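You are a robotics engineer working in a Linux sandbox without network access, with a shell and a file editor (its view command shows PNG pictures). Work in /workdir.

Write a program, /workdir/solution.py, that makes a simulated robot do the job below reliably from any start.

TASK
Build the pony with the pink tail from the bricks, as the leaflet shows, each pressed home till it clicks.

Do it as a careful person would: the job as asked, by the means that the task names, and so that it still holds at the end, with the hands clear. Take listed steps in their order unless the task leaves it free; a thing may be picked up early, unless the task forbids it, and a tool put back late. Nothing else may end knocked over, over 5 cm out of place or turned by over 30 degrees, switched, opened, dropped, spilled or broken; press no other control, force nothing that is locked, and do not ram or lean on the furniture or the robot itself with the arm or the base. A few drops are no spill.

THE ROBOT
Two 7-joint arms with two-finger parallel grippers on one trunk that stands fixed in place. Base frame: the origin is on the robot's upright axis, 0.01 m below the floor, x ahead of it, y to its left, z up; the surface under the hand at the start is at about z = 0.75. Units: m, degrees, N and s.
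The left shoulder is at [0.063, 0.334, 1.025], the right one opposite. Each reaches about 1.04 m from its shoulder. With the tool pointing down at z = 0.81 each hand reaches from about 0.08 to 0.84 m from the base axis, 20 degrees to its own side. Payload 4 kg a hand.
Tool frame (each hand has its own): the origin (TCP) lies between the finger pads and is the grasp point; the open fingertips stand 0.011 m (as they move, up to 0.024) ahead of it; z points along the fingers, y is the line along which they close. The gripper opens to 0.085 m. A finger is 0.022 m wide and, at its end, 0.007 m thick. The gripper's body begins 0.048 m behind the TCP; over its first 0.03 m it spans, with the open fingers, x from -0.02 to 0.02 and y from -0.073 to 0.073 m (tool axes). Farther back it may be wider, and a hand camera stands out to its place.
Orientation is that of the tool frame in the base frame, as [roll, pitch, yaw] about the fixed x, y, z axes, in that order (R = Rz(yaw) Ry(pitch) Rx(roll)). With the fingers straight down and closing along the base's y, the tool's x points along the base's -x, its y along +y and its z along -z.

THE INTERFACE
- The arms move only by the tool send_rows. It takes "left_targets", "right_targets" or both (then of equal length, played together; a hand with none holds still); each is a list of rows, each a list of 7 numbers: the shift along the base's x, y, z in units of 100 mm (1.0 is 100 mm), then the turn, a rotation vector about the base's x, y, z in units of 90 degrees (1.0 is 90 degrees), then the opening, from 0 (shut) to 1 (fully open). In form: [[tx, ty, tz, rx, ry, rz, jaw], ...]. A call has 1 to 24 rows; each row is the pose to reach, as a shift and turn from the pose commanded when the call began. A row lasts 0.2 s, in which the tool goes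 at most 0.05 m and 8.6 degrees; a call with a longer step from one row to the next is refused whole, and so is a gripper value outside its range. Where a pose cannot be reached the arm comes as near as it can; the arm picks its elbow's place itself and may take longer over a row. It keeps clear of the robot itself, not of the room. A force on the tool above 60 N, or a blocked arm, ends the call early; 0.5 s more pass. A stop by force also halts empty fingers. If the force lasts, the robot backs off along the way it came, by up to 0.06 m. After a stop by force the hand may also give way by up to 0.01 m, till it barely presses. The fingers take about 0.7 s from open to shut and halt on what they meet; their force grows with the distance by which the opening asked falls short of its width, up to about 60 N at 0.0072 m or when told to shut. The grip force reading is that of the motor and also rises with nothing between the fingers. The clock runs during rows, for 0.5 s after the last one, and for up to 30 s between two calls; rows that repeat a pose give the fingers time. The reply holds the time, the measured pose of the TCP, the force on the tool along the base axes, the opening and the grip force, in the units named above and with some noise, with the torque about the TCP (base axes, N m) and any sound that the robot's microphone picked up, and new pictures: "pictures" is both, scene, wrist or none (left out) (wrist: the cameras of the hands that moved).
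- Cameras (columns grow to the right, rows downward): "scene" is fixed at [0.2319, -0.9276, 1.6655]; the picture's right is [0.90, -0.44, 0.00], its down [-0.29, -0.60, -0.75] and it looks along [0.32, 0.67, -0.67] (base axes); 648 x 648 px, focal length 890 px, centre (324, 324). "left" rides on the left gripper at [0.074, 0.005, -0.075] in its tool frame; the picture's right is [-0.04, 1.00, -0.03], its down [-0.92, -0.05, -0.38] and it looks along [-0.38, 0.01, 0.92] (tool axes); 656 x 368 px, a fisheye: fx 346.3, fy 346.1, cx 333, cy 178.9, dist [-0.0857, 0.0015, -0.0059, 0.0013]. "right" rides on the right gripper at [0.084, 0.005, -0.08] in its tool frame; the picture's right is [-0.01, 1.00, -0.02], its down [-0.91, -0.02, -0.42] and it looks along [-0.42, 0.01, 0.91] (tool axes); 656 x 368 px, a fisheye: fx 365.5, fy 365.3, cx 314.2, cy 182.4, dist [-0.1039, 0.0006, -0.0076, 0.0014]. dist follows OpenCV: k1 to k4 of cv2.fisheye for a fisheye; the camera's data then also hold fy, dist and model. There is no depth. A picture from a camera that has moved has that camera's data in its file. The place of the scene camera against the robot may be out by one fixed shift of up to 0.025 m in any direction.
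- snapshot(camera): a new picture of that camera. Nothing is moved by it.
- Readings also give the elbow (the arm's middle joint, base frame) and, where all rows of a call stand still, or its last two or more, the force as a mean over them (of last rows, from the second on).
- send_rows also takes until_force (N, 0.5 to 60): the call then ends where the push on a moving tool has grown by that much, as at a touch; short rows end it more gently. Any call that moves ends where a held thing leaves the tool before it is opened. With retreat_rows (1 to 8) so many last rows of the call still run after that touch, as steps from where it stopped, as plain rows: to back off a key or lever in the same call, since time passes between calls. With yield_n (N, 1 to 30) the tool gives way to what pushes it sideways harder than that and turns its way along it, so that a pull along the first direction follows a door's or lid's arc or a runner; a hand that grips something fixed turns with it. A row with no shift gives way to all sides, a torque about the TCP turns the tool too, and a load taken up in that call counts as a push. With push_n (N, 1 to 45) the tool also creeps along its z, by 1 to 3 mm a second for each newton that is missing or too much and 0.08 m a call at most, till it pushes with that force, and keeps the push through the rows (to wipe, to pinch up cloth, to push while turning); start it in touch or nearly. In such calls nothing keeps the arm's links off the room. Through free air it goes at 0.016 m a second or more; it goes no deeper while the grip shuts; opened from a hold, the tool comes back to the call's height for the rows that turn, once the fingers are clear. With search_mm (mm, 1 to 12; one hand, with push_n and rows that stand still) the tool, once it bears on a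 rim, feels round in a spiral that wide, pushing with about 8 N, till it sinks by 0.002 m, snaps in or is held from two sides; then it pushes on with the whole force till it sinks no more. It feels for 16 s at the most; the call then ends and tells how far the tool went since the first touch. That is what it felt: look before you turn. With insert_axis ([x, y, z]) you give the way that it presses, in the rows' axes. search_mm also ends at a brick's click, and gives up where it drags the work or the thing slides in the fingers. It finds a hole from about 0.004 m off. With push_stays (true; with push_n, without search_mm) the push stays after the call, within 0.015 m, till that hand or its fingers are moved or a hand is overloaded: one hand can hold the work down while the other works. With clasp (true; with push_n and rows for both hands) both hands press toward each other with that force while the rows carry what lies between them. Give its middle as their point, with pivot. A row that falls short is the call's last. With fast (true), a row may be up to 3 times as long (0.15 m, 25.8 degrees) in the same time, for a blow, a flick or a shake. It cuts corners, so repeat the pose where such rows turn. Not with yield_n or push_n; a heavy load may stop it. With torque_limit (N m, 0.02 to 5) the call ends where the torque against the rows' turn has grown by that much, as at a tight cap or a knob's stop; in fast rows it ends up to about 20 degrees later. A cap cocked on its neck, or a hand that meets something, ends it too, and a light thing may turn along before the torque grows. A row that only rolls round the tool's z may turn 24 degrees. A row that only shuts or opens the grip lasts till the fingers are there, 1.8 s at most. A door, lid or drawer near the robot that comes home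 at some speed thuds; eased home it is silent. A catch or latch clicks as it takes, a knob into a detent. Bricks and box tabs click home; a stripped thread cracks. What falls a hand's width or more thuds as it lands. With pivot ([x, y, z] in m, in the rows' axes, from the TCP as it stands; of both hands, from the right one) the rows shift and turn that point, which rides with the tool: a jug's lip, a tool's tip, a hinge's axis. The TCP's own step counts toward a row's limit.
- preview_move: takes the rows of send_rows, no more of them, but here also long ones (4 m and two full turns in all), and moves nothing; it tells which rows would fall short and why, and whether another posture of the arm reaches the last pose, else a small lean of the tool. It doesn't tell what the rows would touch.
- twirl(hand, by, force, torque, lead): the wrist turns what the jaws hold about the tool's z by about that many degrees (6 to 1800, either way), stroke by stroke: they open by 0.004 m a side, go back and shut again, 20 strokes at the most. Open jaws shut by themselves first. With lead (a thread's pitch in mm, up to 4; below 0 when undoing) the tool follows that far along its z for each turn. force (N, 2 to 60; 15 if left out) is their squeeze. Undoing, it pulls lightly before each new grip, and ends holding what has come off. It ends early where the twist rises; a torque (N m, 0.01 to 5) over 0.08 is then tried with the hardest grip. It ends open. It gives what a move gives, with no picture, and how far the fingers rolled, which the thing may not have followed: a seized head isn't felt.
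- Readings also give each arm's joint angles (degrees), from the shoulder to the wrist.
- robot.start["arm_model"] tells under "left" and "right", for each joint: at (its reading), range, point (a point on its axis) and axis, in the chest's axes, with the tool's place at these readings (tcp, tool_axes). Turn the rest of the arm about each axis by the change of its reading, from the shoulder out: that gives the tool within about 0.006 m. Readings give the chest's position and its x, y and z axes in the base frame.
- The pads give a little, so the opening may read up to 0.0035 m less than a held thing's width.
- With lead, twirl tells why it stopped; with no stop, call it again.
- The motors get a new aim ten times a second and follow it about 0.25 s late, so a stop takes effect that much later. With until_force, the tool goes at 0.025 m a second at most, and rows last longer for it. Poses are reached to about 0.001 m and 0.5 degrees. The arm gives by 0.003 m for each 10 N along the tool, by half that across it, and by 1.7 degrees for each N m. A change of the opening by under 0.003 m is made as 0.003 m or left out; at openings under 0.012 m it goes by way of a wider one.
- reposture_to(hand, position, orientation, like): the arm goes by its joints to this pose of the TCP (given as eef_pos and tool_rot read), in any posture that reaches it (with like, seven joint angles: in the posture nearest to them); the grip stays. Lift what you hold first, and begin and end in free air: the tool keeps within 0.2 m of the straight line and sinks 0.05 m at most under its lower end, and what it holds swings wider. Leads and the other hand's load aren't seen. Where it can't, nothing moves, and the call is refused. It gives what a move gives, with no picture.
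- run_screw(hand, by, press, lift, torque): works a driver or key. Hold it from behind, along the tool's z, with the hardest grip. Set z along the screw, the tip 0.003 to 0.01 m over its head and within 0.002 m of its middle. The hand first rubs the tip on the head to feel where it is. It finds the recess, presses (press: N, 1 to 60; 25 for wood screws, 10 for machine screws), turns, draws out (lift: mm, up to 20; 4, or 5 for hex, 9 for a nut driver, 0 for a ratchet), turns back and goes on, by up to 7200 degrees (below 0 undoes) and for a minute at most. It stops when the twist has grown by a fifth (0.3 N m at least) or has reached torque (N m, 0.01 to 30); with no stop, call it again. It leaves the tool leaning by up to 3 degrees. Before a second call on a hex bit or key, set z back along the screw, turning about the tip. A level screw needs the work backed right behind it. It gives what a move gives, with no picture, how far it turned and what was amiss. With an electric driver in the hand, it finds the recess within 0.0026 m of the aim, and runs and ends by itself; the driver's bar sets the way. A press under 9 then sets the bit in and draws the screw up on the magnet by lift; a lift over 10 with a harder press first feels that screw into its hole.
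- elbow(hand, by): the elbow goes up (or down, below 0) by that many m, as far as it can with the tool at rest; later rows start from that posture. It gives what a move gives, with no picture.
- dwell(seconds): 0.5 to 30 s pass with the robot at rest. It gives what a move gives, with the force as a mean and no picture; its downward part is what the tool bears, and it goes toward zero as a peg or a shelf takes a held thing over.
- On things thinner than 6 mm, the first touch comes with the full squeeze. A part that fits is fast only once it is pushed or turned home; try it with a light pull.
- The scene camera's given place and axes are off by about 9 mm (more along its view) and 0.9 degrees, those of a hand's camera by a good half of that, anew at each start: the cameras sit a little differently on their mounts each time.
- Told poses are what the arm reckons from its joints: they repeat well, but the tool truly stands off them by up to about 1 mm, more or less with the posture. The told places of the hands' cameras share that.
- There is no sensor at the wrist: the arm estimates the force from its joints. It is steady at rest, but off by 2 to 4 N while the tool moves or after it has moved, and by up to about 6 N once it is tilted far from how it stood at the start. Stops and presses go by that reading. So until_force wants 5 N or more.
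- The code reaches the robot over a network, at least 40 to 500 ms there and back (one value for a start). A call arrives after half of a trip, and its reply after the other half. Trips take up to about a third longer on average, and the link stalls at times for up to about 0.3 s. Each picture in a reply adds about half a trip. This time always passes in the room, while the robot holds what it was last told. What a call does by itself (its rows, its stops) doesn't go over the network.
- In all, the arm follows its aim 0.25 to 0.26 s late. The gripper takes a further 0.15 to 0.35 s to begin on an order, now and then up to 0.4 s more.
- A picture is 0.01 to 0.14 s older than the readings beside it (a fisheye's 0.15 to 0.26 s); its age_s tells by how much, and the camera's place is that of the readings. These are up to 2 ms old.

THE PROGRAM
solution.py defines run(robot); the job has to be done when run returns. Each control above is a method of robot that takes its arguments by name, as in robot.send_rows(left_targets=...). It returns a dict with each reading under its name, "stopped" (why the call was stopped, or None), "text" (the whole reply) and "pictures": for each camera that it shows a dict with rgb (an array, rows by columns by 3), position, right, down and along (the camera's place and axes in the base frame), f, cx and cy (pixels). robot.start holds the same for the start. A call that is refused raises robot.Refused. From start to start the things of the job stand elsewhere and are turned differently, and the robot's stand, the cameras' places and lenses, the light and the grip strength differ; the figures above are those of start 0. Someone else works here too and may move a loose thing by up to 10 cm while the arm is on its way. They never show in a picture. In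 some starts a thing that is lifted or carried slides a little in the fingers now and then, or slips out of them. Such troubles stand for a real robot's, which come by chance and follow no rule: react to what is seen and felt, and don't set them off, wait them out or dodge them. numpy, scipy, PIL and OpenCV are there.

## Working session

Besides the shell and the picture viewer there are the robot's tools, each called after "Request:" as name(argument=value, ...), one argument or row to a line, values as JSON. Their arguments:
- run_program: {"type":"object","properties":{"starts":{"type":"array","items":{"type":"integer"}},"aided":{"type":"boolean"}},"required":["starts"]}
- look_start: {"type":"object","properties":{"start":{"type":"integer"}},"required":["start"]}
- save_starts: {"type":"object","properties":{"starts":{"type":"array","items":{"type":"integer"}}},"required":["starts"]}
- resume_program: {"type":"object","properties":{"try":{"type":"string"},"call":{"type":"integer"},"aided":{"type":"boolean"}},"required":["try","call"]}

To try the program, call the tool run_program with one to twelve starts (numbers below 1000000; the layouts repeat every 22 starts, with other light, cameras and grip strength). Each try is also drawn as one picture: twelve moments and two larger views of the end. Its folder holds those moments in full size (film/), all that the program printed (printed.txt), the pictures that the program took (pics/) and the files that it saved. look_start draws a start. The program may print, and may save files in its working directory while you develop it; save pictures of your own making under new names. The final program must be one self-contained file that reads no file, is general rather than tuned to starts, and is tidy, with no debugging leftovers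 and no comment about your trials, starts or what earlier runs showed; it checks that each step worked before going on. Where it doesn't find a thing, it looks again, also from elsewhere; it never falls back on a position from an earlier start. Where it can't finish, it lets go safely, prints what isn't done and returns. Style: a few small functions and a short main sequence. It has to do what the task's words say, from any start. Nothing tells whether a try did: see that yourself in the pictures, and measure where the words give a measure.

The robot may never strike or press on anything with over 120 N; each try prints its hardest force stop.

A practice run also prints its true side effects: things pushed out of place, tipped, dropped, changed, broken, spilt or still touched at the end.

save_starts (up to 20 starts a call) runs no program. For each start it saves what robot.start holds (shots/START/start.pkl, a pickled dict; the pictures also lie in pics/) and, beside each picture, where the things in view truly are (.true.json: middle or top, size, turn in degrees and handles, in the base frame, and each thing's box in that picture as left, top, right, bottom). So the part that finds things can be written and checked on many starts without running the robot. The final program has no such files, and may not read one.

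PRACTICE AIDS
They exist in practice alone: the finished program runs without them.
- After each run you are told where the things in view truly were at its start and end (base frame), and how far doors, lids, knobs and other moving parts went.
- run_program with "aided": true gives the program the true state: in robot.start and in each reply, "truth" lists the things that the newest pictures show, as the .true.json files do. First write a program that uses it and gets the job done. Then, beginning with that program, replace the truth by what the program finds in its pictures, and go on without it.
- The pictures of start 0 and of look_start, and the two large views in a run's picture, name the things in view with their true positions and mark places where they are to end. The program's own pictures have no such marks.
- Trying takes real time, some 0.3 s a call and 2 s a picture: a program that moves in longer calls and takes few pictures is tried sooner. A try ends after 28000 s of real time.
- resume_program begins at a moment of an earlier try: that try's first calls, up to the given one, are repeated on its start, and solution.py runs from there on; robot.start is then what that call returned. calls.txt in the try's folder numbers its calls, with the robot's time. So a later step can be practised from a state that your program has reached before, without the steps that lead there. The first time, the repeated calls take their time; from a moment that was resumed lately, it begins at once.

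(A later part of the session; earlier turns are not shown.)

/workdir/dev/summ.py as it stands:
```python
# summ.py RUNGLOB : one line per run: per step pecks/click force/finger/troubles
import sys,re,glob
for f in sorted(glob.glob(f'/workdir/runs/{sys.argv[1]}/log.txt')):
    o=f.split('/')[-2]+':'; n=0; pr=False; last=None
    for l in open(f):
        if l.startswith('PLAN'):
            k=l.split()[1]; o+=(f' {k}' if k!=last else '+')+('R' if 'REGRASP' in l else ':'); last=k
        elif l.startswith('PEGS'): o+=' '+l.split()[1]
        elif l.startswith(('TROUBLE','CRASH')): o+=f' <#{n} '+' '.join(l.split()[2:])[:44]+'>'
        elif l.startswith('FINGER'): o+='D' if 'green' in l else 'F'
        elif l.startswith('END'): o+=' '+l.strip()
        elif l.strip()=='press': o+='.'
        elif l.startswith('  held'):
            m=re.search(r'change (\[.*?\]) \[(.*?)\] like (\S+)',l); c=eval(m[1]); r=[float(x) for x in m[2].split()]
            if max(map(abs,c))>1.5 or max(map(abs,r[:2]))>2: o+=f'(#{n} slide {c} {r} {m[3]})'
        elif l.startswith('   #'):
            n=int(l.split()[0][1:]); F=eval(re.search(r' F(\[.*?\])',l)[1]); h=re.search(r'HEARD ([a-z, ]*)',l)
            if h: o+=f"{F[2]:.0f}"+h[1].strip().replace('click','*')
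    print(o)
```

Request:
run_program(
  starts=[113,122,123,124,125,126,127,128,129,130,131],
)

```text
start 113: the program ran to its end; ended at 1142 s after 521 calls; force stops 0; side effects: none; picture: runs/031_start113/film.png
truly, at the start (base frame, m): green base plate middle [0.686, -0.086, 0.736], turned -86.0 degrees; purple two-by-two brick middle [0.529, -0.095, 0.743], turned 71.0 degrees; purple two-by-two brick middle [0.755, 0.229, 0.743], turned 88.0 degrees; pink round brick middle [0.54, -0.014, 0.743], turned 89.0 degrees; white two-by-two brick middle [0.522, -0.4, 0.743], turned -43.0 degrees; white two-by-two brick middle [0.681, -0.231, 0.743], turned -98.0 degrees; pink round brick middle [0.737, -0.291, 0.743], turned 123.0 degrees; white two-by-six brick middle [0.672, 0.092, 0.743], turned 71.0 degrees; pink two-by-two sloped brick middle [0.535, -0.268, 0.743], turned -40.0 degrees; white two-by-two sloped brick middle [0.8, -0.032, 0.743], turned -91.0 degrees; teal two-by-two building plate middle [0.763, 0.148, 0.736], turned 133.0 degrees; white two-by-two brick middle [0.84, 0.147, 0.743], turned 101.0 degrees; yellow two-by-two building tile middle [0.709, 0.183, 0.734], turned -129.0 degrees; white two-by-two brick middle [0.583, -0.171, 0.743], turned 75.0 degrees; white two-by-three brick middle [0.755, -0.205, 0.743], turned -175.0 degrees; pink two-by-two sloped brick middle [0.771, -0.38, 0.743], turned -123.0 degrees
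truly, at the end (base frame, m): green base plate middle [0.681, -0.088, 0.736], turned -87.0 degrees; purple two-by-two brick middle [0.68, -0.072, 0.749], turned 3.0 degrees; purple two-by-two brick middle [0.683, -0.136, 0.749], turned 93.0 degrees; pink round brick middle [0.678, -0.04, 0.749], turned 3.0 degrees; white two-by-two brick middle [0.684, -0.136, 0.807], turned 93.0 degrees; white two-by-two brick middle [0.684, -0.136, 0.768], turned -87.0 degrees; pink round brick middle [0.678, -0.04, 0.768], turned -177.0 degrees; white two-by-six brick middle [0.682, -0.104, 0.788], turned 93.0 degrees; pink two-by-two sloped brick middle [0.678, -0.04, 0.787], turned 93.0 degrees; white two-by-two sloped brick middle [0.68, -0.072, 0.807], turned 93.0 degrees; teal two-by-two building plate middle [0.682, -0.104, 0.8], turned -177.0 degrees; white two-by-two brick middle [0.684, -0.136, 0.826], turned 93.0 degrees; yellow two-by-two building tile middle [0.682, -0.104, 0.805], turned 93.0 degrees; white two-by-two brick middle [0.68, -0.072, 0.768], turned -177.0 degrees; white two-by-three brick middle [0.684, -0.144, 0.845], turned 93.0 degrees; pink two-by-two sloped brick middle [0.684, -0.136, 0.864], turned 93.0 degrees
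Trying again: the pink slope slipped out of the fingers.
The pony is built: every piece has clicked home.

start 122: the program ran to its end; ended at 1489 s after 676 calls; force stops 0; side effects: none; picture: runs/031_start122/film.png
truly, at the start (base frame, m): green base plate middle [0.683, 0.028, 0.751], turned -64.0 degrees; purple two-by-two brick middle [0.667, -0.251, 0.757], turned 103.0 degrees; purple two-by-two brick middle [0.566, -0.199, 0.757], turned 81.0 degrees; pink round brick middle [0.804, -0.132, 0.757], turned 88.0 degrees; white two-by-two brick middle [0.761, -0.299, 0.757], turned -86.0 degrees; white two-by-two brick middle [0.752, -0.111, 0.757], turned -94.0 degrees; pink round brick middle [0.678, -0.115, 0.757], turned 69.0 degrees; white two-by-six brick middle [0.638, 0.201, 0.757], turned 108.0 degrees; pink two-by-two sloped brick middle [0.627, -0.302, 0.757], turned -103.0 degrees; white two-by-two sloped brick middle [0.91, 0.266, 0.757], turned -95.0 degrees; teal two-by-two building plate middle [0.746, 0.183, 0.751], turned 140.0 degrees; white two-by-two brick middle [0.539, 0.233, 0.757], turned 74.0 degrees; yellow two-by-two building tile middle [0.622, 0.306, 0.749], turned -72.0 degrees; white two-by-two brick middle [0.779, 0.1, 0.757], turned 113.0 degrees; white two-by-three brick middle [0.694, 0.3, 0.757], turned 79.0 degrees; pink two-by-two sloped brick middle [0.857, 0.159, 0.757], turned -44.0 degrees
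truly, at the end (base frame, m): green base plate middle [0.633, -0.001, 0.751], turned -73.0 degrees; purple two-by-two brick middle [0.647, -0.047, 0.764], turned 107.0 degrees; purple two-by-two brick middle [0.629, 0.014, 0.764], turned 17.0 degrees; pink round brick middle [0.619, 0.045, 0.764], turned 107.0 degrees; white two-by-two brick middle [0.647, -0.047, 0.84], turned -73.0 degrees; white two-by-two brick middle [0.647, -0.047, 0.783], turned -73.0 degrees; pink round brick middle [0.619, 0.045, 0.783], turned 17.0 degrees; white two-by-six brick middle [0.638, -0.016, 0.802], turned 107.0 degrees; pink two-by-two sloped brick middle [0.647, -0.047, 0.879], turned 107.0 degrees; white two-by-two sloped brick middle [0.629, 0.014, 0.821], turned 107.0 degrees; teal two-by-two building plate middle [0.638, -0.016, 0.815], turned 107.0 degrees; white two-by-two brick middle [0.647, -0.047, 0.821], turned 17.0 degrees; yellow two-by-two building tile middle [0.638, -0.016, 0.819], turned -163.0 degrees; white two-by-two brick middle [0.629, 0.014, 0.783], turned 17.0 degrees; white two-by-three brick middle [0.649, -0.055, 0.86], turned -73.0 degrees; pink two-by-two sloped brick middle [0.619, 0.045, 0.802], turned 107.0 degrees
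Trying again: the yellow 1x1 round brick slipped out of the fingers.
The pony isn't finished: the yellow 1x1 round brick wasn't found. Still to go on: yellow 1x1 round brick.

start 123: the program ran to its end; ended at 1046 s after 455 calls; force stops 0; side effects: none; picture: runs/031_start123/film.png
truly, at the start (base frame, m): green base plate middle [0.718, 0.051, 0.741], turned -107.0 degrees; purple two-by-two brick middle [0.738, -0.242, 0.748], turned 68.0 degrees; purple two-by-two brick middle [0.54, -0.082, 0.748], turned 140.0 degrees; pink round brick middle [0.548, -0.219, 0.748], turned 101.0 degrees; white two-by-two brick middle [0.572, 0.21, 0.748], turned -91.0 degrees; white two-by-two brick middle [0.523, 0.244, 0.748], turned -81.0 degrees; pink round brick middle [0.65, -0.188, 0.748], turned 90.0 degrees; white two-by-six brick middle [0.641, 0.192, 0.748], turned 106.0 degrees; pink two-by-two sloped brick middle [0.77, 0.21, 0.748], turned -63.0 degrees; white two-by-two sloped brick middle [0.798, 0.343, 0.748], turned -105.0 degrees; teal two-by-two building plate middle [0.705, 0.221, 0.741], turned 96.0 degrees; white two-by-two brick middle [0.617, -0.041, 0.748], turned 123.0 degrees; yellow two-by-two building tile middle [0.596, 0.336, 0.739], turned -86.0 degrees; white two-by-two brick middle [0.72, 0.329, 0.748], turned 96.0 degrees; white two-by-three brick middle [0.601, 0.094, 0.748], turned -66.0 degrees; pink two-by-two sloped brick middle [0.638, -0.278, 0.748], turned -45.0 degrees
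truly, at the end (base frame, m): green base plate middle [0.711, 0.047, 0.741], turned -106.0 degrees; purple two-by-two brick middle [0.698, 0.001, 0.754], turned 74.0 degrees; purple two-by-two brick middle [0.715, 0.062, 0.754], turned 164.0 degrees; pink round brick middle [0.724, 0.093, 0.754], turned 164.0 degrees; white two-by-two brick middle [0.698, 0.001, 0.773], turned -106.0 degrees; white two-by-two brick middle [0.698, 0.001, 0.812], turned -16.0 degrees; white two-by-six brick middle [0.706, 0.031, 0.793], turned 74.0 degrees; pink two-by-two sloped brick middle [0.697, 0.001, 0.869], turned 74.0 degrees; white two-by-two sloped brick middle [0.715, 0.062, 0.812], turned 74.0 degrees; white two-by-two brick middle [0.715, 0.062, 0.773], turned 164.0 degrees; yellow two-by-two building tile middle [0.706, 0.031, 0.81], turned 164.0 degrees; white two-by-two brick middle [0.698, 0.001, 0.831], turned 74.0 degrees; white two-by-three brick middle [0.695, -0.007, 0.85], turned -106.0 degrees; pink two-by-two sloped brick middle [0.724, 0.093, 0.793], turned 74.0 degrees; red round brick middle [0.729, -0.034, 0.754], turned 26.0 degrees; yellow round brick middle [0.67, 0.05, 0.754], turned 57.0 degrees
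The pony is built: every piece has clicked home.

start 124: the program ran to its end; ended at 966 s after 473 calls; force stops 0; side effects: none; picture: runs/031_start124/film.png
truly, at the start (base frame, m): green base plate middle [0.708, -0.04, 0.745], turned -84.0 degrees; purple two-by-two brick middle [0.742, -0.282, 0.751], turned 76.0 degrees; purple two-by-two brick middle [0.776, 0.141, 0.751], turned 116.0 degrees; pink round brick middle [0.846, 0.251, 0.751], turned 116.0 degrees; white two-by-two brick middle [0.605, 0.265, 0.751], turned -49.0 degrees; white two-by-two brick middle [0.81, 0.048, 0.751], turned -79.0 degrees; pink round brick middle [0.854, 0.153, 0.751], turned 107.0 degrees; white two-by-six brick middle [0.625, 0.127, 0.751], turned 86.0 degrees; pink two-by-two sloped brick middle [0.572, -0.111, 0.751], turned -114.0 degrees; white two-by-two sloped brick middle [0.691, -0.394, 0.751], turned -91.0 degrees; teal two-by-two building plate middle [0.784, 0.259, 0.745], turned 107.0 degrees; white two-by-two brick middle [0.823, -0.331, 0.751], turned 57.0 degrees; yellow two-by-two building tile middle [0.728, 0.107, 0.743], turned -87.0 degrees; white two-by-two brick middle [0.56, -0.286, 0.751], turned 109.0 degrees; white two-by-three brick middle [0.573, -0.358, 0.751], turned 33.0 degrees; pink two-by-two sloped brick middle [0.535, -0.167, 0.751], turned -102.0 degrees
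truly, at the end (base frame, m): green base plate middle [0.706, -0.037, 0.745], turned -85.0 degrees; purple two-by-two brick middle [0.711, -0.084, 0.758], turned 95.0 degrees; purple two-by-two brick middle [0.705, -0.021, 0.758], turned 5.0 degrees; pink round brick middle [0.702, 0.011, 0.758], turned 95.0 degrees; white two-by-two brick middle [0.705, -0.021, 0.777], turned -85.0 degrees; white two-by-two brick middle [0.711, -0.084, 0.834], turned -85.0 degrees; pink round brick middle [0.702, 0.011, 0.777], turned 5.0 degrees; white two-by-six brick middle [0.708, -0.053, 0.796], turned 95.0 degrees; pink two-by-two sloped brick middle [0.702, 0.011, 0.796], turned 96.0 degrees; white two-by-two sloped brick middle [0.705, -0.021, 0.815], turned 95.0 degrees; teal two-by-two building plate middle [0.708, -0.053, 0.809], turned 5.0 degrees; white two-by-two brick middle [0.711, -0.084, 0.777], turned 95.0 degrees; yellow two-by-two building tile middle [0.708, -0.053, 0.813], turned -174.0 degrees; white two-by-two brick middle [0.711, -0.084, 0.815], turned 95.0 degrees; white two-by-three brick middle [0.712, -0.092, 0.854], turned 95.0 degrees; pink two-by-two sloped brick middle [0.712, -0.084, 0.873], turned 95.0 degrees
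The pony is built: every piece has clicked home.

start 125: the program ran to its end; ended at 1237 s after 551 calls; force stops 0; side effects: none; picture: runs/031_start125/film.png
truly, at the start (base frame, m): green base plate middle [0.687, -0.152, 0.744], turned -134.0 degrees; purple two-by-two brick middle [0.607, -0.282, 0.751], turned 98.0 degrees; purple two-by-two brick middle [0.609, 0.223, 0.751], turned 71.0 degrees; pink round brick middle [0.774, -0.337, 0.751], turned 103.0 degrees; white two-by-two brick middle [0.68, -0.362, 0.751], turned -69.0 degrees; white two-by-two brick middle [0.506, -0.343, 0.751], turned -117.0 degrees; pink round brick middle [0.679, -0.019, 0.751], turned 46.0 degrees; white two-by-six brick middle [0.531, 0.067, 0.751], turned 86.0 degrees; pink two-by-two sloped brick middle [0.656, 0.096, 0.751], turned -72.0 degrees; white two-by-two sloped brick middle [0.766, 0.058, 0.751], turned -101.0 degrees; teal two-by-two building plate middle [0.681, 0.223, 0.744], turned 72.0 degrees; white two-by-two brick middle [0.649, 0.153, 0.751], turned 89.0 degrees; yellow two-by-two building tile middle [0.718, 0.149, 0.742], turned -93.0 degrees; white two-by-two brick middle [0.525, -0.402, 0.751], turned 98.0 degrees; white two-by-three brick middle [0.725, -0.284, 0.751], turned 160.0 degrees; pink two-by-two sloped brick middle [0.599, -0.353, 0.751], turned -117.0 degrees
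truly, at the end (base frame, m): green base plate middle [0.681, -0.144, 0.744], turned -133.0 degrees; purple two-by-two brick middle [0.648, -0.179, 0.757], turned 137.0 degrees; purple two-by-two brick middle [0.692, -0.132, 0.757], turned 47.0 degrees; pink round brick middle [0.714, -0.109, 0.776], turned 137.0 degrees; white two-by-two brick middle [0.692, -0.132, 0.776], turned -43.0 degrees; white two-by-two brick middle [0.648, -0.179, 0.776], turned -43.0 degrees; pink round brick middle [0.714, -0.109, 0.757], turned 47.0 degrees; white two-by-six brick middle [0.67, -0.156, 0.795], turned 47.0 degrees; pink two-by-two sloped brick middle [0.714, -0.109, 0.795], turned 47.0 degrees; white two-by-two sloped brick middle [0.692, -0.132, 0.815], turned 47.0 degrees; teal two-by-two building plate middle [0.67, -0.156, 0.808], turned 47.0 degrees; white two-by-two brick middle [0.648, -0.179, 0.834], turned 47.0 degrees; yellow two-by-two building tile middle [0.67, -0.156, 0.813], turned 137.0 degrees; white two-by-two brick middle [0.648, -0.179, 0.815], turned 137.0 degrees; white two-by-three brick middle [0.643, -0.185, 0.853], turned -133.0 degrees; pink two-by-two sloped brick middle [0.648, -0.179, 0.872], turned 47.0 degrees
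Trying again: the yellow 1x1 round brick slipped out of the fingers.
The pony is built: every piece has clicked home.

start 126: the program ran to its end; ended at 1218 s after 680 calls; force stops 0; side effects: none; picture: runs/031_start126/film.png
truly, at the start (base frame, m): green base plate middle [0.738, -0.086, 0.736], turned -99.0 degrees; purple two-by-two brick middle [0.65, -0.227, 0.742], turned 100.0 degrees; purple two-by-two brick middle [0.567, -0.372, 0.742], turned 110.0 degrees; pink round brick middle [0.814, -0.342, 0.742], turned 109.0 degrees; white two-by-two brick middle [0.609, 0.21, 0.742], turned -117.0 degrees; white two-by-two brick middle [0.608, -0.304, 0.742], turned -84.0 degrees; pink round brick middle [0.539, -0.231, 0.742], turned 65.0 degrees; white two-by-six brick middle [0.594, -0.013, 0.742], turned 76.0 degrees; pink two-by-two sloped brick middle [0.833, 0.179, 0.742], turned -79.0 degrees; white two-by-two sloped brick middle [0.738, -0.317, 0.742], turned -93.0 degrees; teal two-by-two building plate middle [0.721, 0.154, 0.736], turned 61.0 degrees; white two-by-two brick middle [0.744, 0.222, 0.742], turned 75.0 degrees; yellow two-by-two building tile middle [0.696, 0.24, 0.734], turned -118.0 degrees; white two-by-two brick middle [0.637, -0.157, 0.742], turned 80.0 degrees; white two-by-three brick middle [0.73, -0.214, 0.742], turned -108.0 degrees; pink two-by-two sloped brick middle [0.777, 0.098, 0.742], turned -80.0 degrees
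truly, at the end (base frame, m): green base plate middle [0.677, -0.07, 0.736], turned -109.0 degrees; purple two-by-two brick middle [0.682, -0.055, 0.748], turned 161.0 degrees; purple two-by-two brick middle [0.662, -0.115, 0.748], turned 161.0 degrees; pink round brick middle [0.692, -0.024, 0.768], turned 161.0 degrees; white two-by-two brick middle [0.661, -0.115, 0.806], turned -109.0 degrees; white two-by-two brick middle [0.682, -0.055, 0.768], turned -19.0 degrees; pink round brick middle [0.692, -0.024, 0.748], turned 71.0 degrees; white two-by-six brick middle [0.672, -0.085, 0.787], turned 71.0 degrees; pink two-by-two sloped brick middle [0.661, -0.116, 0.864], turned 71.0 degrees; white two-by-two sloped brick middle [0.682, -0.055, 0.806], turned 71.0 degrees; white two-by-two brick middle [0.661, -0.115, 0.825], turned 71.0 degrees; yellow two-by-two building tile middle [0.672, -0.085, 0.804], turned 161.0 degrees; white two-by-two brick middle [0.661, -0.115, 0.768], turned 72.0 degrees; white two-by-three brick middle [0.659, -0.123, 0.844], turned -109.0 degrees; pink two-by-two sloped brick middle [0.692, -0.024, 0.787], turned 71.0 degrees; yellow round brick middle [0.651, -0.121, 0.883], turned -171.0 degrees
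Trying again: the fingers missed the pink slope.
Trying again: the red 1x1 round brick slipped out of the fingers.
The pony is built: every piece has clicked home.

start 127: the program ran to its end; ended at 1178 s after 625 calls; force stops 0; side effects: none; picture: runs/031_start127/film.png
truly, at the start (base frame, m): green base plate middle [0.726, -0.054, 0.744], turned -102.0 degrees; purple two-by-two brick middle [0.9, 0.167, 0.75], turned 104.0 degrees; purple two-by-two brick middle [0.655, -0.158, 0.75], turned 96.0 degrees; pink round brick middle [0.708, -0.172, 0.75], turned 85.0 degrees; white two-by-two brick middle [0.763, -0.337, 0.75], turned -124.0 degrees; white two-by-two brick middle [0.677, -0.325, 0.75], turned -70.0 degrees; pink round brick middle [0.671, -0.239, 0.75], turned 135.0 degrees; white two-by-six brick middle [0.64, 0.169, 0.75], turned 73.0 degrees; pink two-by-two sloped brick middle [0.72, -0.247, 0.75], turned -101.0 degrees; white two-by-two sloped brick middle [0.542, 0.123, 0.75], turned -94.0 degrees; teal two-by-two building plate middle [0.696, 0.287, 0.744], turned 83.0 degrees; white two-by-two brick middle [0.542, 0.01, 0.75], turned 111.0 degrees; yellow two-by-two building tile middle [0.726, 0.211, 0.742], turned -108.0 degrees; white two-by-two brick middle [0.582, -0.225, 0.75], turned 138.0 degrees; white two-by-three brick middle [0.529, -0.181, 0.75], turned -91.0 degrees; pink two-by-two sloped brick middle [0.844, 0.305, 0.75], turned -65.0 degrees
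truly, at the end (base frame, m): green base plate middle [0.691, -0.046, 0.744], turned -107.0 degrees; purple two-by-two brick middle [0.677, -0.092, 0.757], turned 163.0 degrees; white two-by-two brick middle [0.677, -0.092, 0.814], turned -17.0 degrees; white two-by-two brick middle [0.677, -0.092, 0.776], turned -17.0 degrees; white two-by-six brick middle [0.687, -0.061, 0.795], turned 73.0 degrees; pink two-by-two sloped brick middle [0.705, 0.0, 0.795], turned 73.0 degrees; white two-by-two sloped brick middle [0.696, -0.031, 0.814], turned 73.0 degrees; yellow two-by-two building tile middle [0.687, -0.061, 0.812], turned 163.0 degrees; white two-by-two brick middle [0.677, -0.092, 0.833], turned 163.0 degrees; white two-by-three brick middle [0.675, -0.1, 0.853], turned -107.0 degrees; pink two-by-two sloped brick middle [0.677, -0.092, 0.872], turned 73.0 degrees; yellow round brick middle [0.668, -0.097, 0.891], turned 24.0 degrees; red round brick middle [0.683, -0.102, 0.891], turned -66.0 degrees; blue round brick middle [0.651, -0.042, 0.757], turned 45.0 degrees; red round brick middle [0.674, 0.035, 0.757], turned -131.0 degrees; yellow round brick middle [0.709, -0.126, 0.757], turned -32.0 degrees
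Trying again: the purple 2x2 brick lies differently.
Trying again: the fingers missed the teal plate.
The pony is built: every piece has clicked home.

start 128: the program ran to its end; ended at 986 s after 483 calls; force stops 0; side effects: none; picture: runs/031_start128/film.png
truly, at the start (base frame, m): green base plate middle [0.689, -0.115, 0.743], turned -77.0 degrees; purple two-by-two brick middle [0.748, -0.368, 0.749], turned 81.0 degrees; purple two-by-two brick middle [0.538, -0.197, 0.749], turned 108.0 degrees; pink round brick middle [0.557, -0.407, 0.749], turned 98.0 degrees; white two-by-two brick middle [0.813, 0.067, 0.749], turned -84.0 degrees; white two-by-two brick middle [0.713, -0.244, 0.749], turned -89.0 degrees; pink round brick middle [0.938, 0.175, 0.749], turned 88.0 degrees; white two-by-six brick middle [0.662, 0.069, 0.749], turned 71.0 degrees; pink two-by-two sloped brick middle [0.543, -0.133, 0.749], turned -58.0 degrees; white two-by-two sloped brick middle [0.731, 0.091, 0.749], turned -86.0 degrees; teal two-by-two building plate middle [0.804, 0.187, 0.743], turned 97.0 degrees; white two-by-two brick middle [0.635, 0.155, 0.749], turned 88.0 degrees; yellow two-by-two building tile middle [0.652, 0.215, 0.741], turned -102.0 degrees; white two-by-two brick middle [0.619, -0.301, 0.749], turned 97.0 degrees; white two-by-three brick middle [0.75, 0.212, 0.749], turned -94.0 degrees; pink two-by-two sloped brick middle [0.552, 0.13, 0.749], turned -69.0 degrees
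truly, at the end (base frame, m): green base plate middle [0.663, -0.123, 0.743], turned -82.0 degrees; purple two-by-two brick middle [0.67, -0.17, 0.756], turned 98.0 degrees; purple two-by-two brick middle [0.661, -0.107, 0.756], turned 98.0 degrees; pink round brick middle [0.657, -0.075, 0.756], turned 98.0 degrees; white two-by-two brick middle [0.661, -0.107, 0.775], turned -172.0 degrees; white two-by-two brick middle [0.67, -0.17, 0.775], turned -83.0 degrees; pink round brick middle [0.657, -0.075, 0.775], turned 8.0 degrees; white two-by-six brick middle [0.665, -0.139, 0.794], turned 97.0 degrees; pink two-by-two sloped brick middle [0.657, -0.075, 0.794], turned 98.0 degrees; white two-by-two sloped brick middle [0.661, -0.107, 0.814], turned 97.0 degrees; teal two-by-two building plate middle [0.665, -0.139, 0.807], turned 7.0 degrees; white two-by-two brick middle [0.67, -0.17, 0.813], turned 8.0 degrees; yellow two-by-two building tile middle [0.665, -0.139, 0.811], turned -172.0 degrees; white two-by-two brick middle [0.67, -0.17, 0.832], turned 98.0 degrees; white two-by-three brick middle [0.671, -0.178, 0.852], turned -83.0 degrees; pink two-by-two sloped brick middle [0.67, -0.17, 0.871], turned 98.0 degrees
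Trying again: the fingers missed the white slope.
The pony is built: every piece has clicked home.

start 129: the program ran to its end; ended at 2354 s after 1367 calls; force stops 0; side effects: none; picture: runs/031_start129/film.png
truly, at the start (base frame, m): green base plate middle [0.755, -0.011, 0.753], turned -81.0 degrees; purple two-by-two brick middle [0.768, 0.175, 0.76], turned 108.0 degrees; purple two-by-two brick middle [0.627, 0.277, 0.76], turned 64.0 degrees; pink round brick middle [0.541, 0.265, 0.76], turned 58.0 degrees; white two-by-two brick middle [0.667, -0.228, 0.76], turned -84.0 degrees; white two-by-two brick middle [0.817, -0.147, 0.76], turned -125.0 degrees; pink round brick middle [0.787, -0.225, 0.76], turned 106.0 degrees; white two-by-six brick middle [0.585, 0.097, 0.76], turned 117.0 degrees; pink two-by-two sloped brick middle [0.687, 0.174, 0.76], turned -56.0 degrees; white two-by-two sloped brick middle [0.727, -0.232, 0.76], turned -90.0 degrees; teal two-by-two building plate middle [0.695, 0.275, 0.753], turned 94.0 degrees; white two-by-two brick middle [0.594, -0.3, 0.76], turned 110.0 degrees; yellow two-by-two building tile middle [0.687, 0.355, 0.751], turned -91.0 degrees; white two-by-two brick middle [0.828, 0.34, 0.76], turned 93.0 degrees; white two-by-three brick middle [0.594, -0.201, 0.76], turned 2.0 degrees; pink two-by-two sloped brick middle [0.597, -0.059, 0.76], turned -84.0 degrees
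truly, at the end (base frame, m): green base plate middle [0.717, -0.024, 0.753], turned -83.0 degrees; purple two-by-two brick middle [0.715, -0.009, 0.766], turned 7.0 degrees; purple two-by-two brick middle [0.723, -0.072, 0.766], turned 7.0 degrees; pink round brick middle [0.711, 0.023, 0.786], turned 7.0 degrees; white two-by-two brick middle [0.723, -0.072, 0.786], turned -83.0 degrees; white two-by-two brick middle [0.723, -0.072, 0.843], turned -173.0 degrees; pink round brick middle [0.711, 0.023, 0.766], turned 97.0 degrees; white two-by-six brick middle [0.719, -0.04, 0.805], turned 97.0 degrees; pink two-by-two sloped brick middle [0.723, -0.072, 0.882], turned 97.0 degrees; white two-by-two sloped brick middle [0.715, -0.009, 0.824], turned 97.0 degrees; teal two-by-two building plate middle [0.719, -0.04, 0.818], turned 97.0 degrees; white two-by-two brick middle [0.723, -0.072, 0.824], turned 97.0 degrees; yellow two-by-two building tile middle [0.719, -0.04, 0.822], turned -173.0 degrees; white two-by-two brick middle [0.715, -0.009, 0.786], turned 7.0 degrees; white two-by-three brick middle [0.724, -0.08, 0.862], turned -83.0 degrees; pink two-by-two sloped brick middle [0.711, 0.023, 0.805], turned 97.0 degrees
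Trying again: the white 2x6 brick is no longer where it was.
Trying again: the yellow 1x1 round brick doesn't go onto its studs.
Trying again: the yellow 1x1 round brick doesn't go onto its studs.
Trying again: the yellow 1x1 round brick doesn't go onto its studs.
Trying again: the yellow 1x1 round brick doesn't go onto its studs.
The pony is built: every piece has clicked home.

start 130: the program ran to its end; ended at 1565 s after 730 calls; force stops 0; side effects: none; picture: runs/031_start130/film.png
truly, at the start (base frame, m): green base plate middle [0.724, 0.022, 0.753], turned -69.0 degrees; purple two-by-two brick middle [0.737, 0.194, 0.76], turned 127.0 degrees; purple two-by-two brick middle [0.665, -0.127, 0.76], turned 68.0 degrees; pink round brick middle [0.759, -0.114, 0.76], turned 92.0 degrees; white two-by-two brick middle [0.756, -0.29, 0.76], turned -70.0 degrees; white two-by-two brick middle [0.569, -0.156, 0.76], turned -102.0 degrees; pink round brick middle [0.759, -0.199, 0.76], turned 87.0 degrees; white two-by-six brick middle [0.626, 0.23, 0.76], turned 100.0 degrees; pink two-by-two sloped brick middle [0.667, -0.265, 0.76], turned -137.0 degrees; white two-by-two sloped brick middle [0.803, 0.321, 0.76], turned -58.0 degrees; teal two-by-two building plate middle [0.738, 0.33, 0.753], turned 73.0 degrees; white two-by-two brick middle [0.637, 0.355, 0.76], turned 107.0 degrees; yellow two-by-two building tile middle [0.538, 0.256, 0.751], turned -117.0 degrees; white two-by-two brick middle [0.658, -0.196, 0.76], turned 87.0 degrees; white two-by-three brick middle [0.674, 0.148, 0.76], turned 78.0 degrees; pink two-by-two sloped brick middle [0.619, -0.101, 0.76], turned -45.0 degrees
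truly, at the end (base frame, m): green base plate middle [0.682, 0.006, 0.753], turned -83.0 degrees; purple two-by-two brick middle [0.688, -0.042, 0.766], turned 7.0 degrees; purple two-by-two brick middle [0.681, 0.022, 0.766], turned 7.0 degrees; pink round brick middle [0.677, 0.054, 0.785], turned 97.0 degrees; white two-by-two brick middle [0.688, -0.042, 0.824], turned 7.0 degrees; white two-by-two brick middle [0.681, 0.022, 0.785], turned -173.0 degrees; pink round brick middle [0.677, 0.054, 0.766], turned 97.0 degrees; white two-by-six brick middle [0.684, -0.01, 0.805], turned 97.0 degrees; pink two-by-two sloped brick middle [0.677, 0.054, 0.805], turned 97.0 degrees; white two-by-two sloped brick middle [0.681, 0.022, 0.824], turned 97.0 degrees; teal two-by-two building plate middle [0.684, -0.01, 0.817], turned 7.0 degrees; white two-by-two brick middle [0.688, -0.042, 0.785], turned 7.0 degrees; yellow two-by-two building tile middle [0.684, -0.01, 0.822], turned 97.0 degrees; white two-by-two brick middle [0.688, -0.042, 0.843], turned -173.0 degrees; white two-by-three brick middle [0.689, -0.05, 0.862], turned 97.0 degrees; pink two-by-two sloped brick middle [0.688, -0.042, 0.881], turned 97.0 degrees
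Trying again: the fingers missed the white 2x2 brick.
Trying again: the white 2x2 brick slipped out of the fingers.
Trying again: the white 2x2 brick slipped out of the fingers.
The pony is built: every piece has clicked home.

start 131: the program ran to its end; ended at 1044 s after 534 calls; force stops 0; side effects: none; picture: runs/031_start131/film.png
truly, at the start (base frame, m): green base plate middle [0.681, -0.048, 0.746], turned -77.0 degrees; purple two-by-two brick middle [0.859, -0.174, 0.752], turned 97.0 degrees; purple two-by-two brick middle [0.727, -0.164, 0.752], turned 74.0 degrees; pink round brick middle [0.82, 0.087, 0.752], turned 76.0 degrees; white two-by-two brick middle [0.741, -0.354, 0.752], turned -120.0 degrees; white two-by-two brick middle [0.537, -0.235, 0.752], turned -114.0 degrees; pink round brick middle [0.706, -0.264, 0.752], turned 79.0 degrees; white two-by-six brick middle [0.654, 0.127, 0.752], turned 79.0 degrees; pink two-by-two sloped brick middle [0.721, 0.271, 0.752], turned -74.0 degrees; white two-by-two sloped brick middle [0.682, -0.368, 0.752], turned -120.0 degrees; teal two-by-two building plate middle [0.656, 0.268, 0.746], turned 86.0 degrees; white two-by-two brick middle [0.808, 0.174, 0.752], turned 119.0 degrees; yellow two-by-two building tile middle [0.713, 0.137, 0.743], turned -112.0 degrees; white two-by-two brick middle [0.642, -0.267, 0.752], turned 100.0 degrees; white two-by-three brick middle [0.771, -0.211, 0.752], turned -115.0 degrees; pink two-by-two sloped brick middle [0.549, 0.198, 0.752], turned -107.0 degrees
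truly, at the end (base frame, m): green base plate middle [0.66, -0.038, 0.746], turned -86.0 degrees; purple two-by-two brick middle [0.659, -0.022, 0.758], turned -176.0 degrees; purple two-by-two brick middle [0.662, -0.086, 0.758], turned 94.0 degrees; pink round brick middle [0.657, 0.01, 0.778], turned 4.0 degrees; white two-by-two brick middle [0.662, -0.086, 0.816], turned 4.0 degrees; white two-by-two brick middle [0.659, -0.022, 0.778], turned -176.0 degrees; pink round brick middle [0.657, 0.01, 0.758], turned 94.0 degrees; white two-by-six brick middle [0.661, -0.054, 0.797], turned 94.0 degrees; pink two-by-two sloped brick middle [0.663, -0.086, 0.874], turned 94.0 degrees; white two-by-two sloped brick middle [0.659, -0.022, 0.816], turned 94.0 degrees; teal two-by-two building plate middle [0.66, -0.054, 0.81], turned 4.0 degrees; white two-by-two brick middle [0.662, -0.086, 0.835], turned 94.0 degrees; yellow two-by-two building tile middle [0.66, -0.054, 0.814], turned 94.0 degrees; white two-by-two brick middle [0.662, -0.086, 0.778], turned 93.0 degrees; white two-by-three brick middle [0.663, -0.094, 0.854], turned -86.0 degrees; pink two-by-two sloped brick middle [0.657, 0.01, 0.797], turned 94.0 degrees
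Trying again: the fingers missed the purple 2x2 brick.
Trying again: the white slope slipped out of the fingers.
Trying again: the yellow 1x1 round brick slipped out of the fingers.
The pony is built: every piece has clicked home.
```

```bash
cd /workdir && python dev/summ.py '031_*' | cut -c1-700; grep -n "pop" runs/0[23][0-9]_*/log.txt | cut -c1-150; grep -n -E "TROUBLE|FIND|thud" runs/031_start122/log.txt | cut -c1-260
```

```text
031_start113: yrryb 0:.13* 1:.16* 2:.13* 3:.8* 4:.13* 5:.14* 6:..9* 7:.29* 8R+:.13* 9:.13* 10:.14* 11:.12* 12:.13* 13:(#335 slide [-0.6, 0.5, 2.1] [0.1, 0.1, -0.3] 0.65).9* 14:-0thud <#348 pink slope slipped out of the fingers>+:.13* 15:...9* 16:......13* 17:.9* 18:.6* 19:.5* END 1267 s 109 pics
031_start122: rybry 0:.14* 1:.9* 2:.11* 3:.10* 4:.15* 5:.15* 6R+:.9* 7:.22* 8R+:.15* 9:.14* 10:.13* 11:.13* 12:..11* 13:.10* 14R+:.14* 15:.3* 16:.4* 17RD+:D+R <#446 yellow 1x1 round brick slipped out of the fi>+:.5* 18:.5* <#673 yellow 1x1 round brick wasn't found> END 1416 s 176 pics
031_start123: yrryb 0:.8* 1:.8* 2:.8* 3:.9* 4:.7* 5:.9* 6:.8* 7:.14* 8R+:.10* 9:.8* 10:.8* 11:.9* 12:(#304 slide [-3.6, -0.2, -0.7] [-0.0, -0.1, 0.0] 0.43).9* 13:(#318 slide [-0.4, 0.2, 2.9] [-0.0, 0.4, 0.1] 0.67).9* 14R+:.9* 15:..5* 16:.6* 17:.6* 18:.8* 19:.4* END 1133 s 91 pics
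031_start124: rbryy 0:.9* 1:.12* 2:.8* 3:.12* 4:.11* 5:.10* 6:.11* 7:.16* 8:.13* 9:.13* 10:.11* 11:.9* 12:.9* 13:.12* 14:....12* 15:.8* 16:.7* 17:.4* 18:..3* 19:.2* END 1115 s 95 pics
031_start125: yrbry 0:.8* 1:.10* 2:.8* 3:.8* 4:.8* 5:.8* 6R+:.7* 7:.15* 8R+:.8* 9:.11* 10:.8* 11:.7* 12R+:.9* 13:.....10* 14:...11* 15:.5* 16:.8* 17:...9* 18:.4* 19: <#516 yellow 1x1 round brick slipped out of the fi>+:.4* END 1281 s 113 pics
031_start126: rybry 0:.12* 1:.17* 2:.12* 3:.13* 4:(#149 slide [-0.4, 0.4, 2.2] [0.1, 0.3, -0.2] 0.59).18* 5:.15* 6R+:.16* 7:.28* 8:..16* 9:.15* 10:.15* 11:.14* 12:D+:D+:.16* 13:..18* 14R+: <#411 fingers missed the pink slope>+:.18* 15:0thud <#451 red 1x1 round brick slipped out of the finge>+:...............8* 16:.10* 17:..4* 18:....9* 19:.8* END 1376 s 145 pics
031_start127: ryybr 0:.9* 1:.14* 2R+: <#112 purple 2x2 brick lies differently>+:.9* 3:.14* 4:.8* 5:.10* 6R+:...12* 7:.21* 8R+:.13* 9R <#308 fingers missed the teal plate>+:.13* 10:.11* 11:.11* 12RD+:.13* 13:.10* 14R+:...13* 15:...1* 16:...8* 17:......5* 18:.2* 19:.3* END 1229 s 131 pics
031_start128: rbyry 0:.7* 1:.14* 2:.8* 3:.9* 4:.14* 5:.8* 6:.7* 7:.22* 8R+: <#232 fingers missed the white slope>+:..5*, pop10* 9:.11* 10:.11* 11:.8* 12:.8* 13:.13* 14:.14* 15:.3* 16:.4* 17:D+:.3* 18:.4* 19:.6* END 1165 s 97 pics
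031_start129: yyrbr 0:.5* 1:.6* 2:.7* 3:.6* 4:.6* 5:.7* 6R+:..10* 7: <#214 white 2x6 brick is no longer where it was>+:..10* 8R+:.12* 9:D+R+R+:.11* 10:.5* 11:.6* 12:..7* 13:.4* 14R+:.9* 15:..................13pop, pop <#603 yellow 1x1 round brick doesn't go onto its s>+:.................. <#763 yellow 1x1 round brick doesn't go onto its s>+:.................. <#923 yellow 1x1 round brick doesn't go onto its s>+:.................. <#1088 yellow 1x1 round brick doesn't go onto its s>+:..................10*, * 16:..-1thud-1thud.2* 17RD+RD+RD+:.3* 18:.4* 19:.3* END 2886 s 326 pics
031_start130: yrbyr 0:.8* 1:.9* 2:.9* 3:.7* 4:.9* 5: <#161 fingers missed the white 2x2 brick>+: <#211 white 2x2 brick slipped out of the fingers>+: <#260 white 2x2 brick slipped out of the fingers>+:.14* 6R+:.10* 7:..14* 8R+:.13* 9:..12* 10:.10* 11R+R+R+:.12* 12:.8* 13:.9* 14R+:.12* 15:.4* 16:...4* 17RD+:D+:.5* 18:.4* 19:.6* END 1725 s 169 pics
031_start131: byyrr 0:(#73 slide [2.5, -0.1, 1.9] [0.6, -0.0, -1.2] 0.47)..30* 1: <#96 fingers missed the purple 2x2 brick>+:.9* 2:.9* 3:.8* 4:.9* 5:.15* 6:.9* 7:.21* 8: <#248 white slope slipped out of the fingers>+:..13* 9:.11* 10:.10* 11:.7* 12:(#358 slide [1.8, 0.1, 1.7] [-0.1, -0.0, 0.1] 0.67).9* 13:.12* 14R+:.20* 15:.7* 16:.5* 17:-1thud <#459 yellow 1x1 round brick slipped out of the fi>+:..6* 18:.6* 19:.5* END 1137 s 111 pics
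runs/023_start13/log.txt:716:   #601 t2353.9 send r {'until_force': 10} p[592.9, 29.9, 798.5] F[1.0, 0.2, 0.4] w0.032 j[21, 51, -24, 83, 36, 34, -32] 
runs/025_start41/log.txt:707:   #499 t1013.0 send r {'until_force': 10} p[706.9, -81.0, 930.3] F[-0.3, -1.4, 0.1] w0.0156 j[23, 42, -4, 73, 17, 42, -3
runs/025_start41/log.txt:712:   #501 t1016.7 send r {} p[705.9, -88.1, 923.8] F[0.0, -0.5, 0.5] w0.0156 j[22, 41, -3, 75, 17, 40, -30] ez1.34 HEARD cl
runs/025_start41/log.txt:718:   #505 t1021.0 send r {'until_force': 10} p[703.4, -88.3, 930.8] F[-0.1, -1.1, -3.2] w0.0156 j[23, 41, -3, 75, 17, 41, -
runs/025_start41/log.txt:723:   #507 t1024.6 send r {} p[705.0, -94.7, 923.7] F[0.4, -0.9, 0.8] w0.0156 j[22, 41, -3, 76, 17, 40, -30] ez1.34 HEARD cl
runs/025_start41/log.txt:729:   #511 t1028.9 send r {'until_force': 10} p[703.1, -94.7, 930.8] F[0.6, -0.5, -0.9] w0.0156 j[22, 40, -3, 76, 16, 40, -3
runs/025_start41/log.txt:734:   #513 t1032.3 send r {} p[702.4, -100.1, 924.0] F[-0.7, -1.3, -0.1] w0.0156 j[21, 40, -3, 77, 16, 39, -29] ez1.34 HEARD
runs/031_start128/log.txt:370:   #267 t554.4 send r {} p[683.4, -101.6, 833.8] F[2.0, 2.7, 5.3] w0.0314 j[-5, 71, -59, 48, 38, 76, 72] ez1.17 HEARD cl
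runs/031_start129/log.txt:871:   #599 t1161.4 send r {} p[743.7, -69.0, 925.5] F[-1.4, -1.7, 12.8] w0.0156 j[15, 47, -12, 65, 15, 43, -11] ez1.31 HEAR
78:FIND effort 0 12 views 163 s 20 of 20 
633:TROUBLE the yellow 1x1 round brick slipped out of the fingers
649:FIND effort 1 4 views 0 s 0 of 1 []
677:FIND effort 1 16 views 1 s 0 of 1 []
678:FIND effort 2 16 views 4 s 0 of 1 []
679:FIND effort 3 16 views 3 s 0 of 1 []
708:FIND effort 1 28 views 2 s 0 of 1 []
709:FIND effort 2 28 views 3 s 0 of 1 []
710:FIND effort 3 28 views 4 s 0 of 1 []
739:FIND effort 1 40 views 3 s 0 of 1 []
740:FIND effort 2 40 views 5 s 0 of 1 []
741:FIND effort 3 40 views 6 s 0 of 1 []
807:FIND effort 1 4 views 1 s 0 of 1 []
836:FIND effort 1 16 views 2 s 0 of 1 []
837:FIND effort 2 16 views 3 s 0 of 1 []
838:FIND effort 3 16 views 4 s 0 of 1 []
867:FIND effort 1 28 views 2 s 0 of 1 []
868:FIND effort 2 28 views 4 s 0 of 1 []
869:FIND effort 3 28 views 5 s 0 of 1 []
898:FIND effort 1 40 views 3 s 0 of 1 []
899:FIND effort 2 40 views 6 s 0 of 1 []
900:FIND effort 3 40 views 7 s 0 of 1 []
901:TROUBLE the yellow 1x1 round brick wasn't found
```

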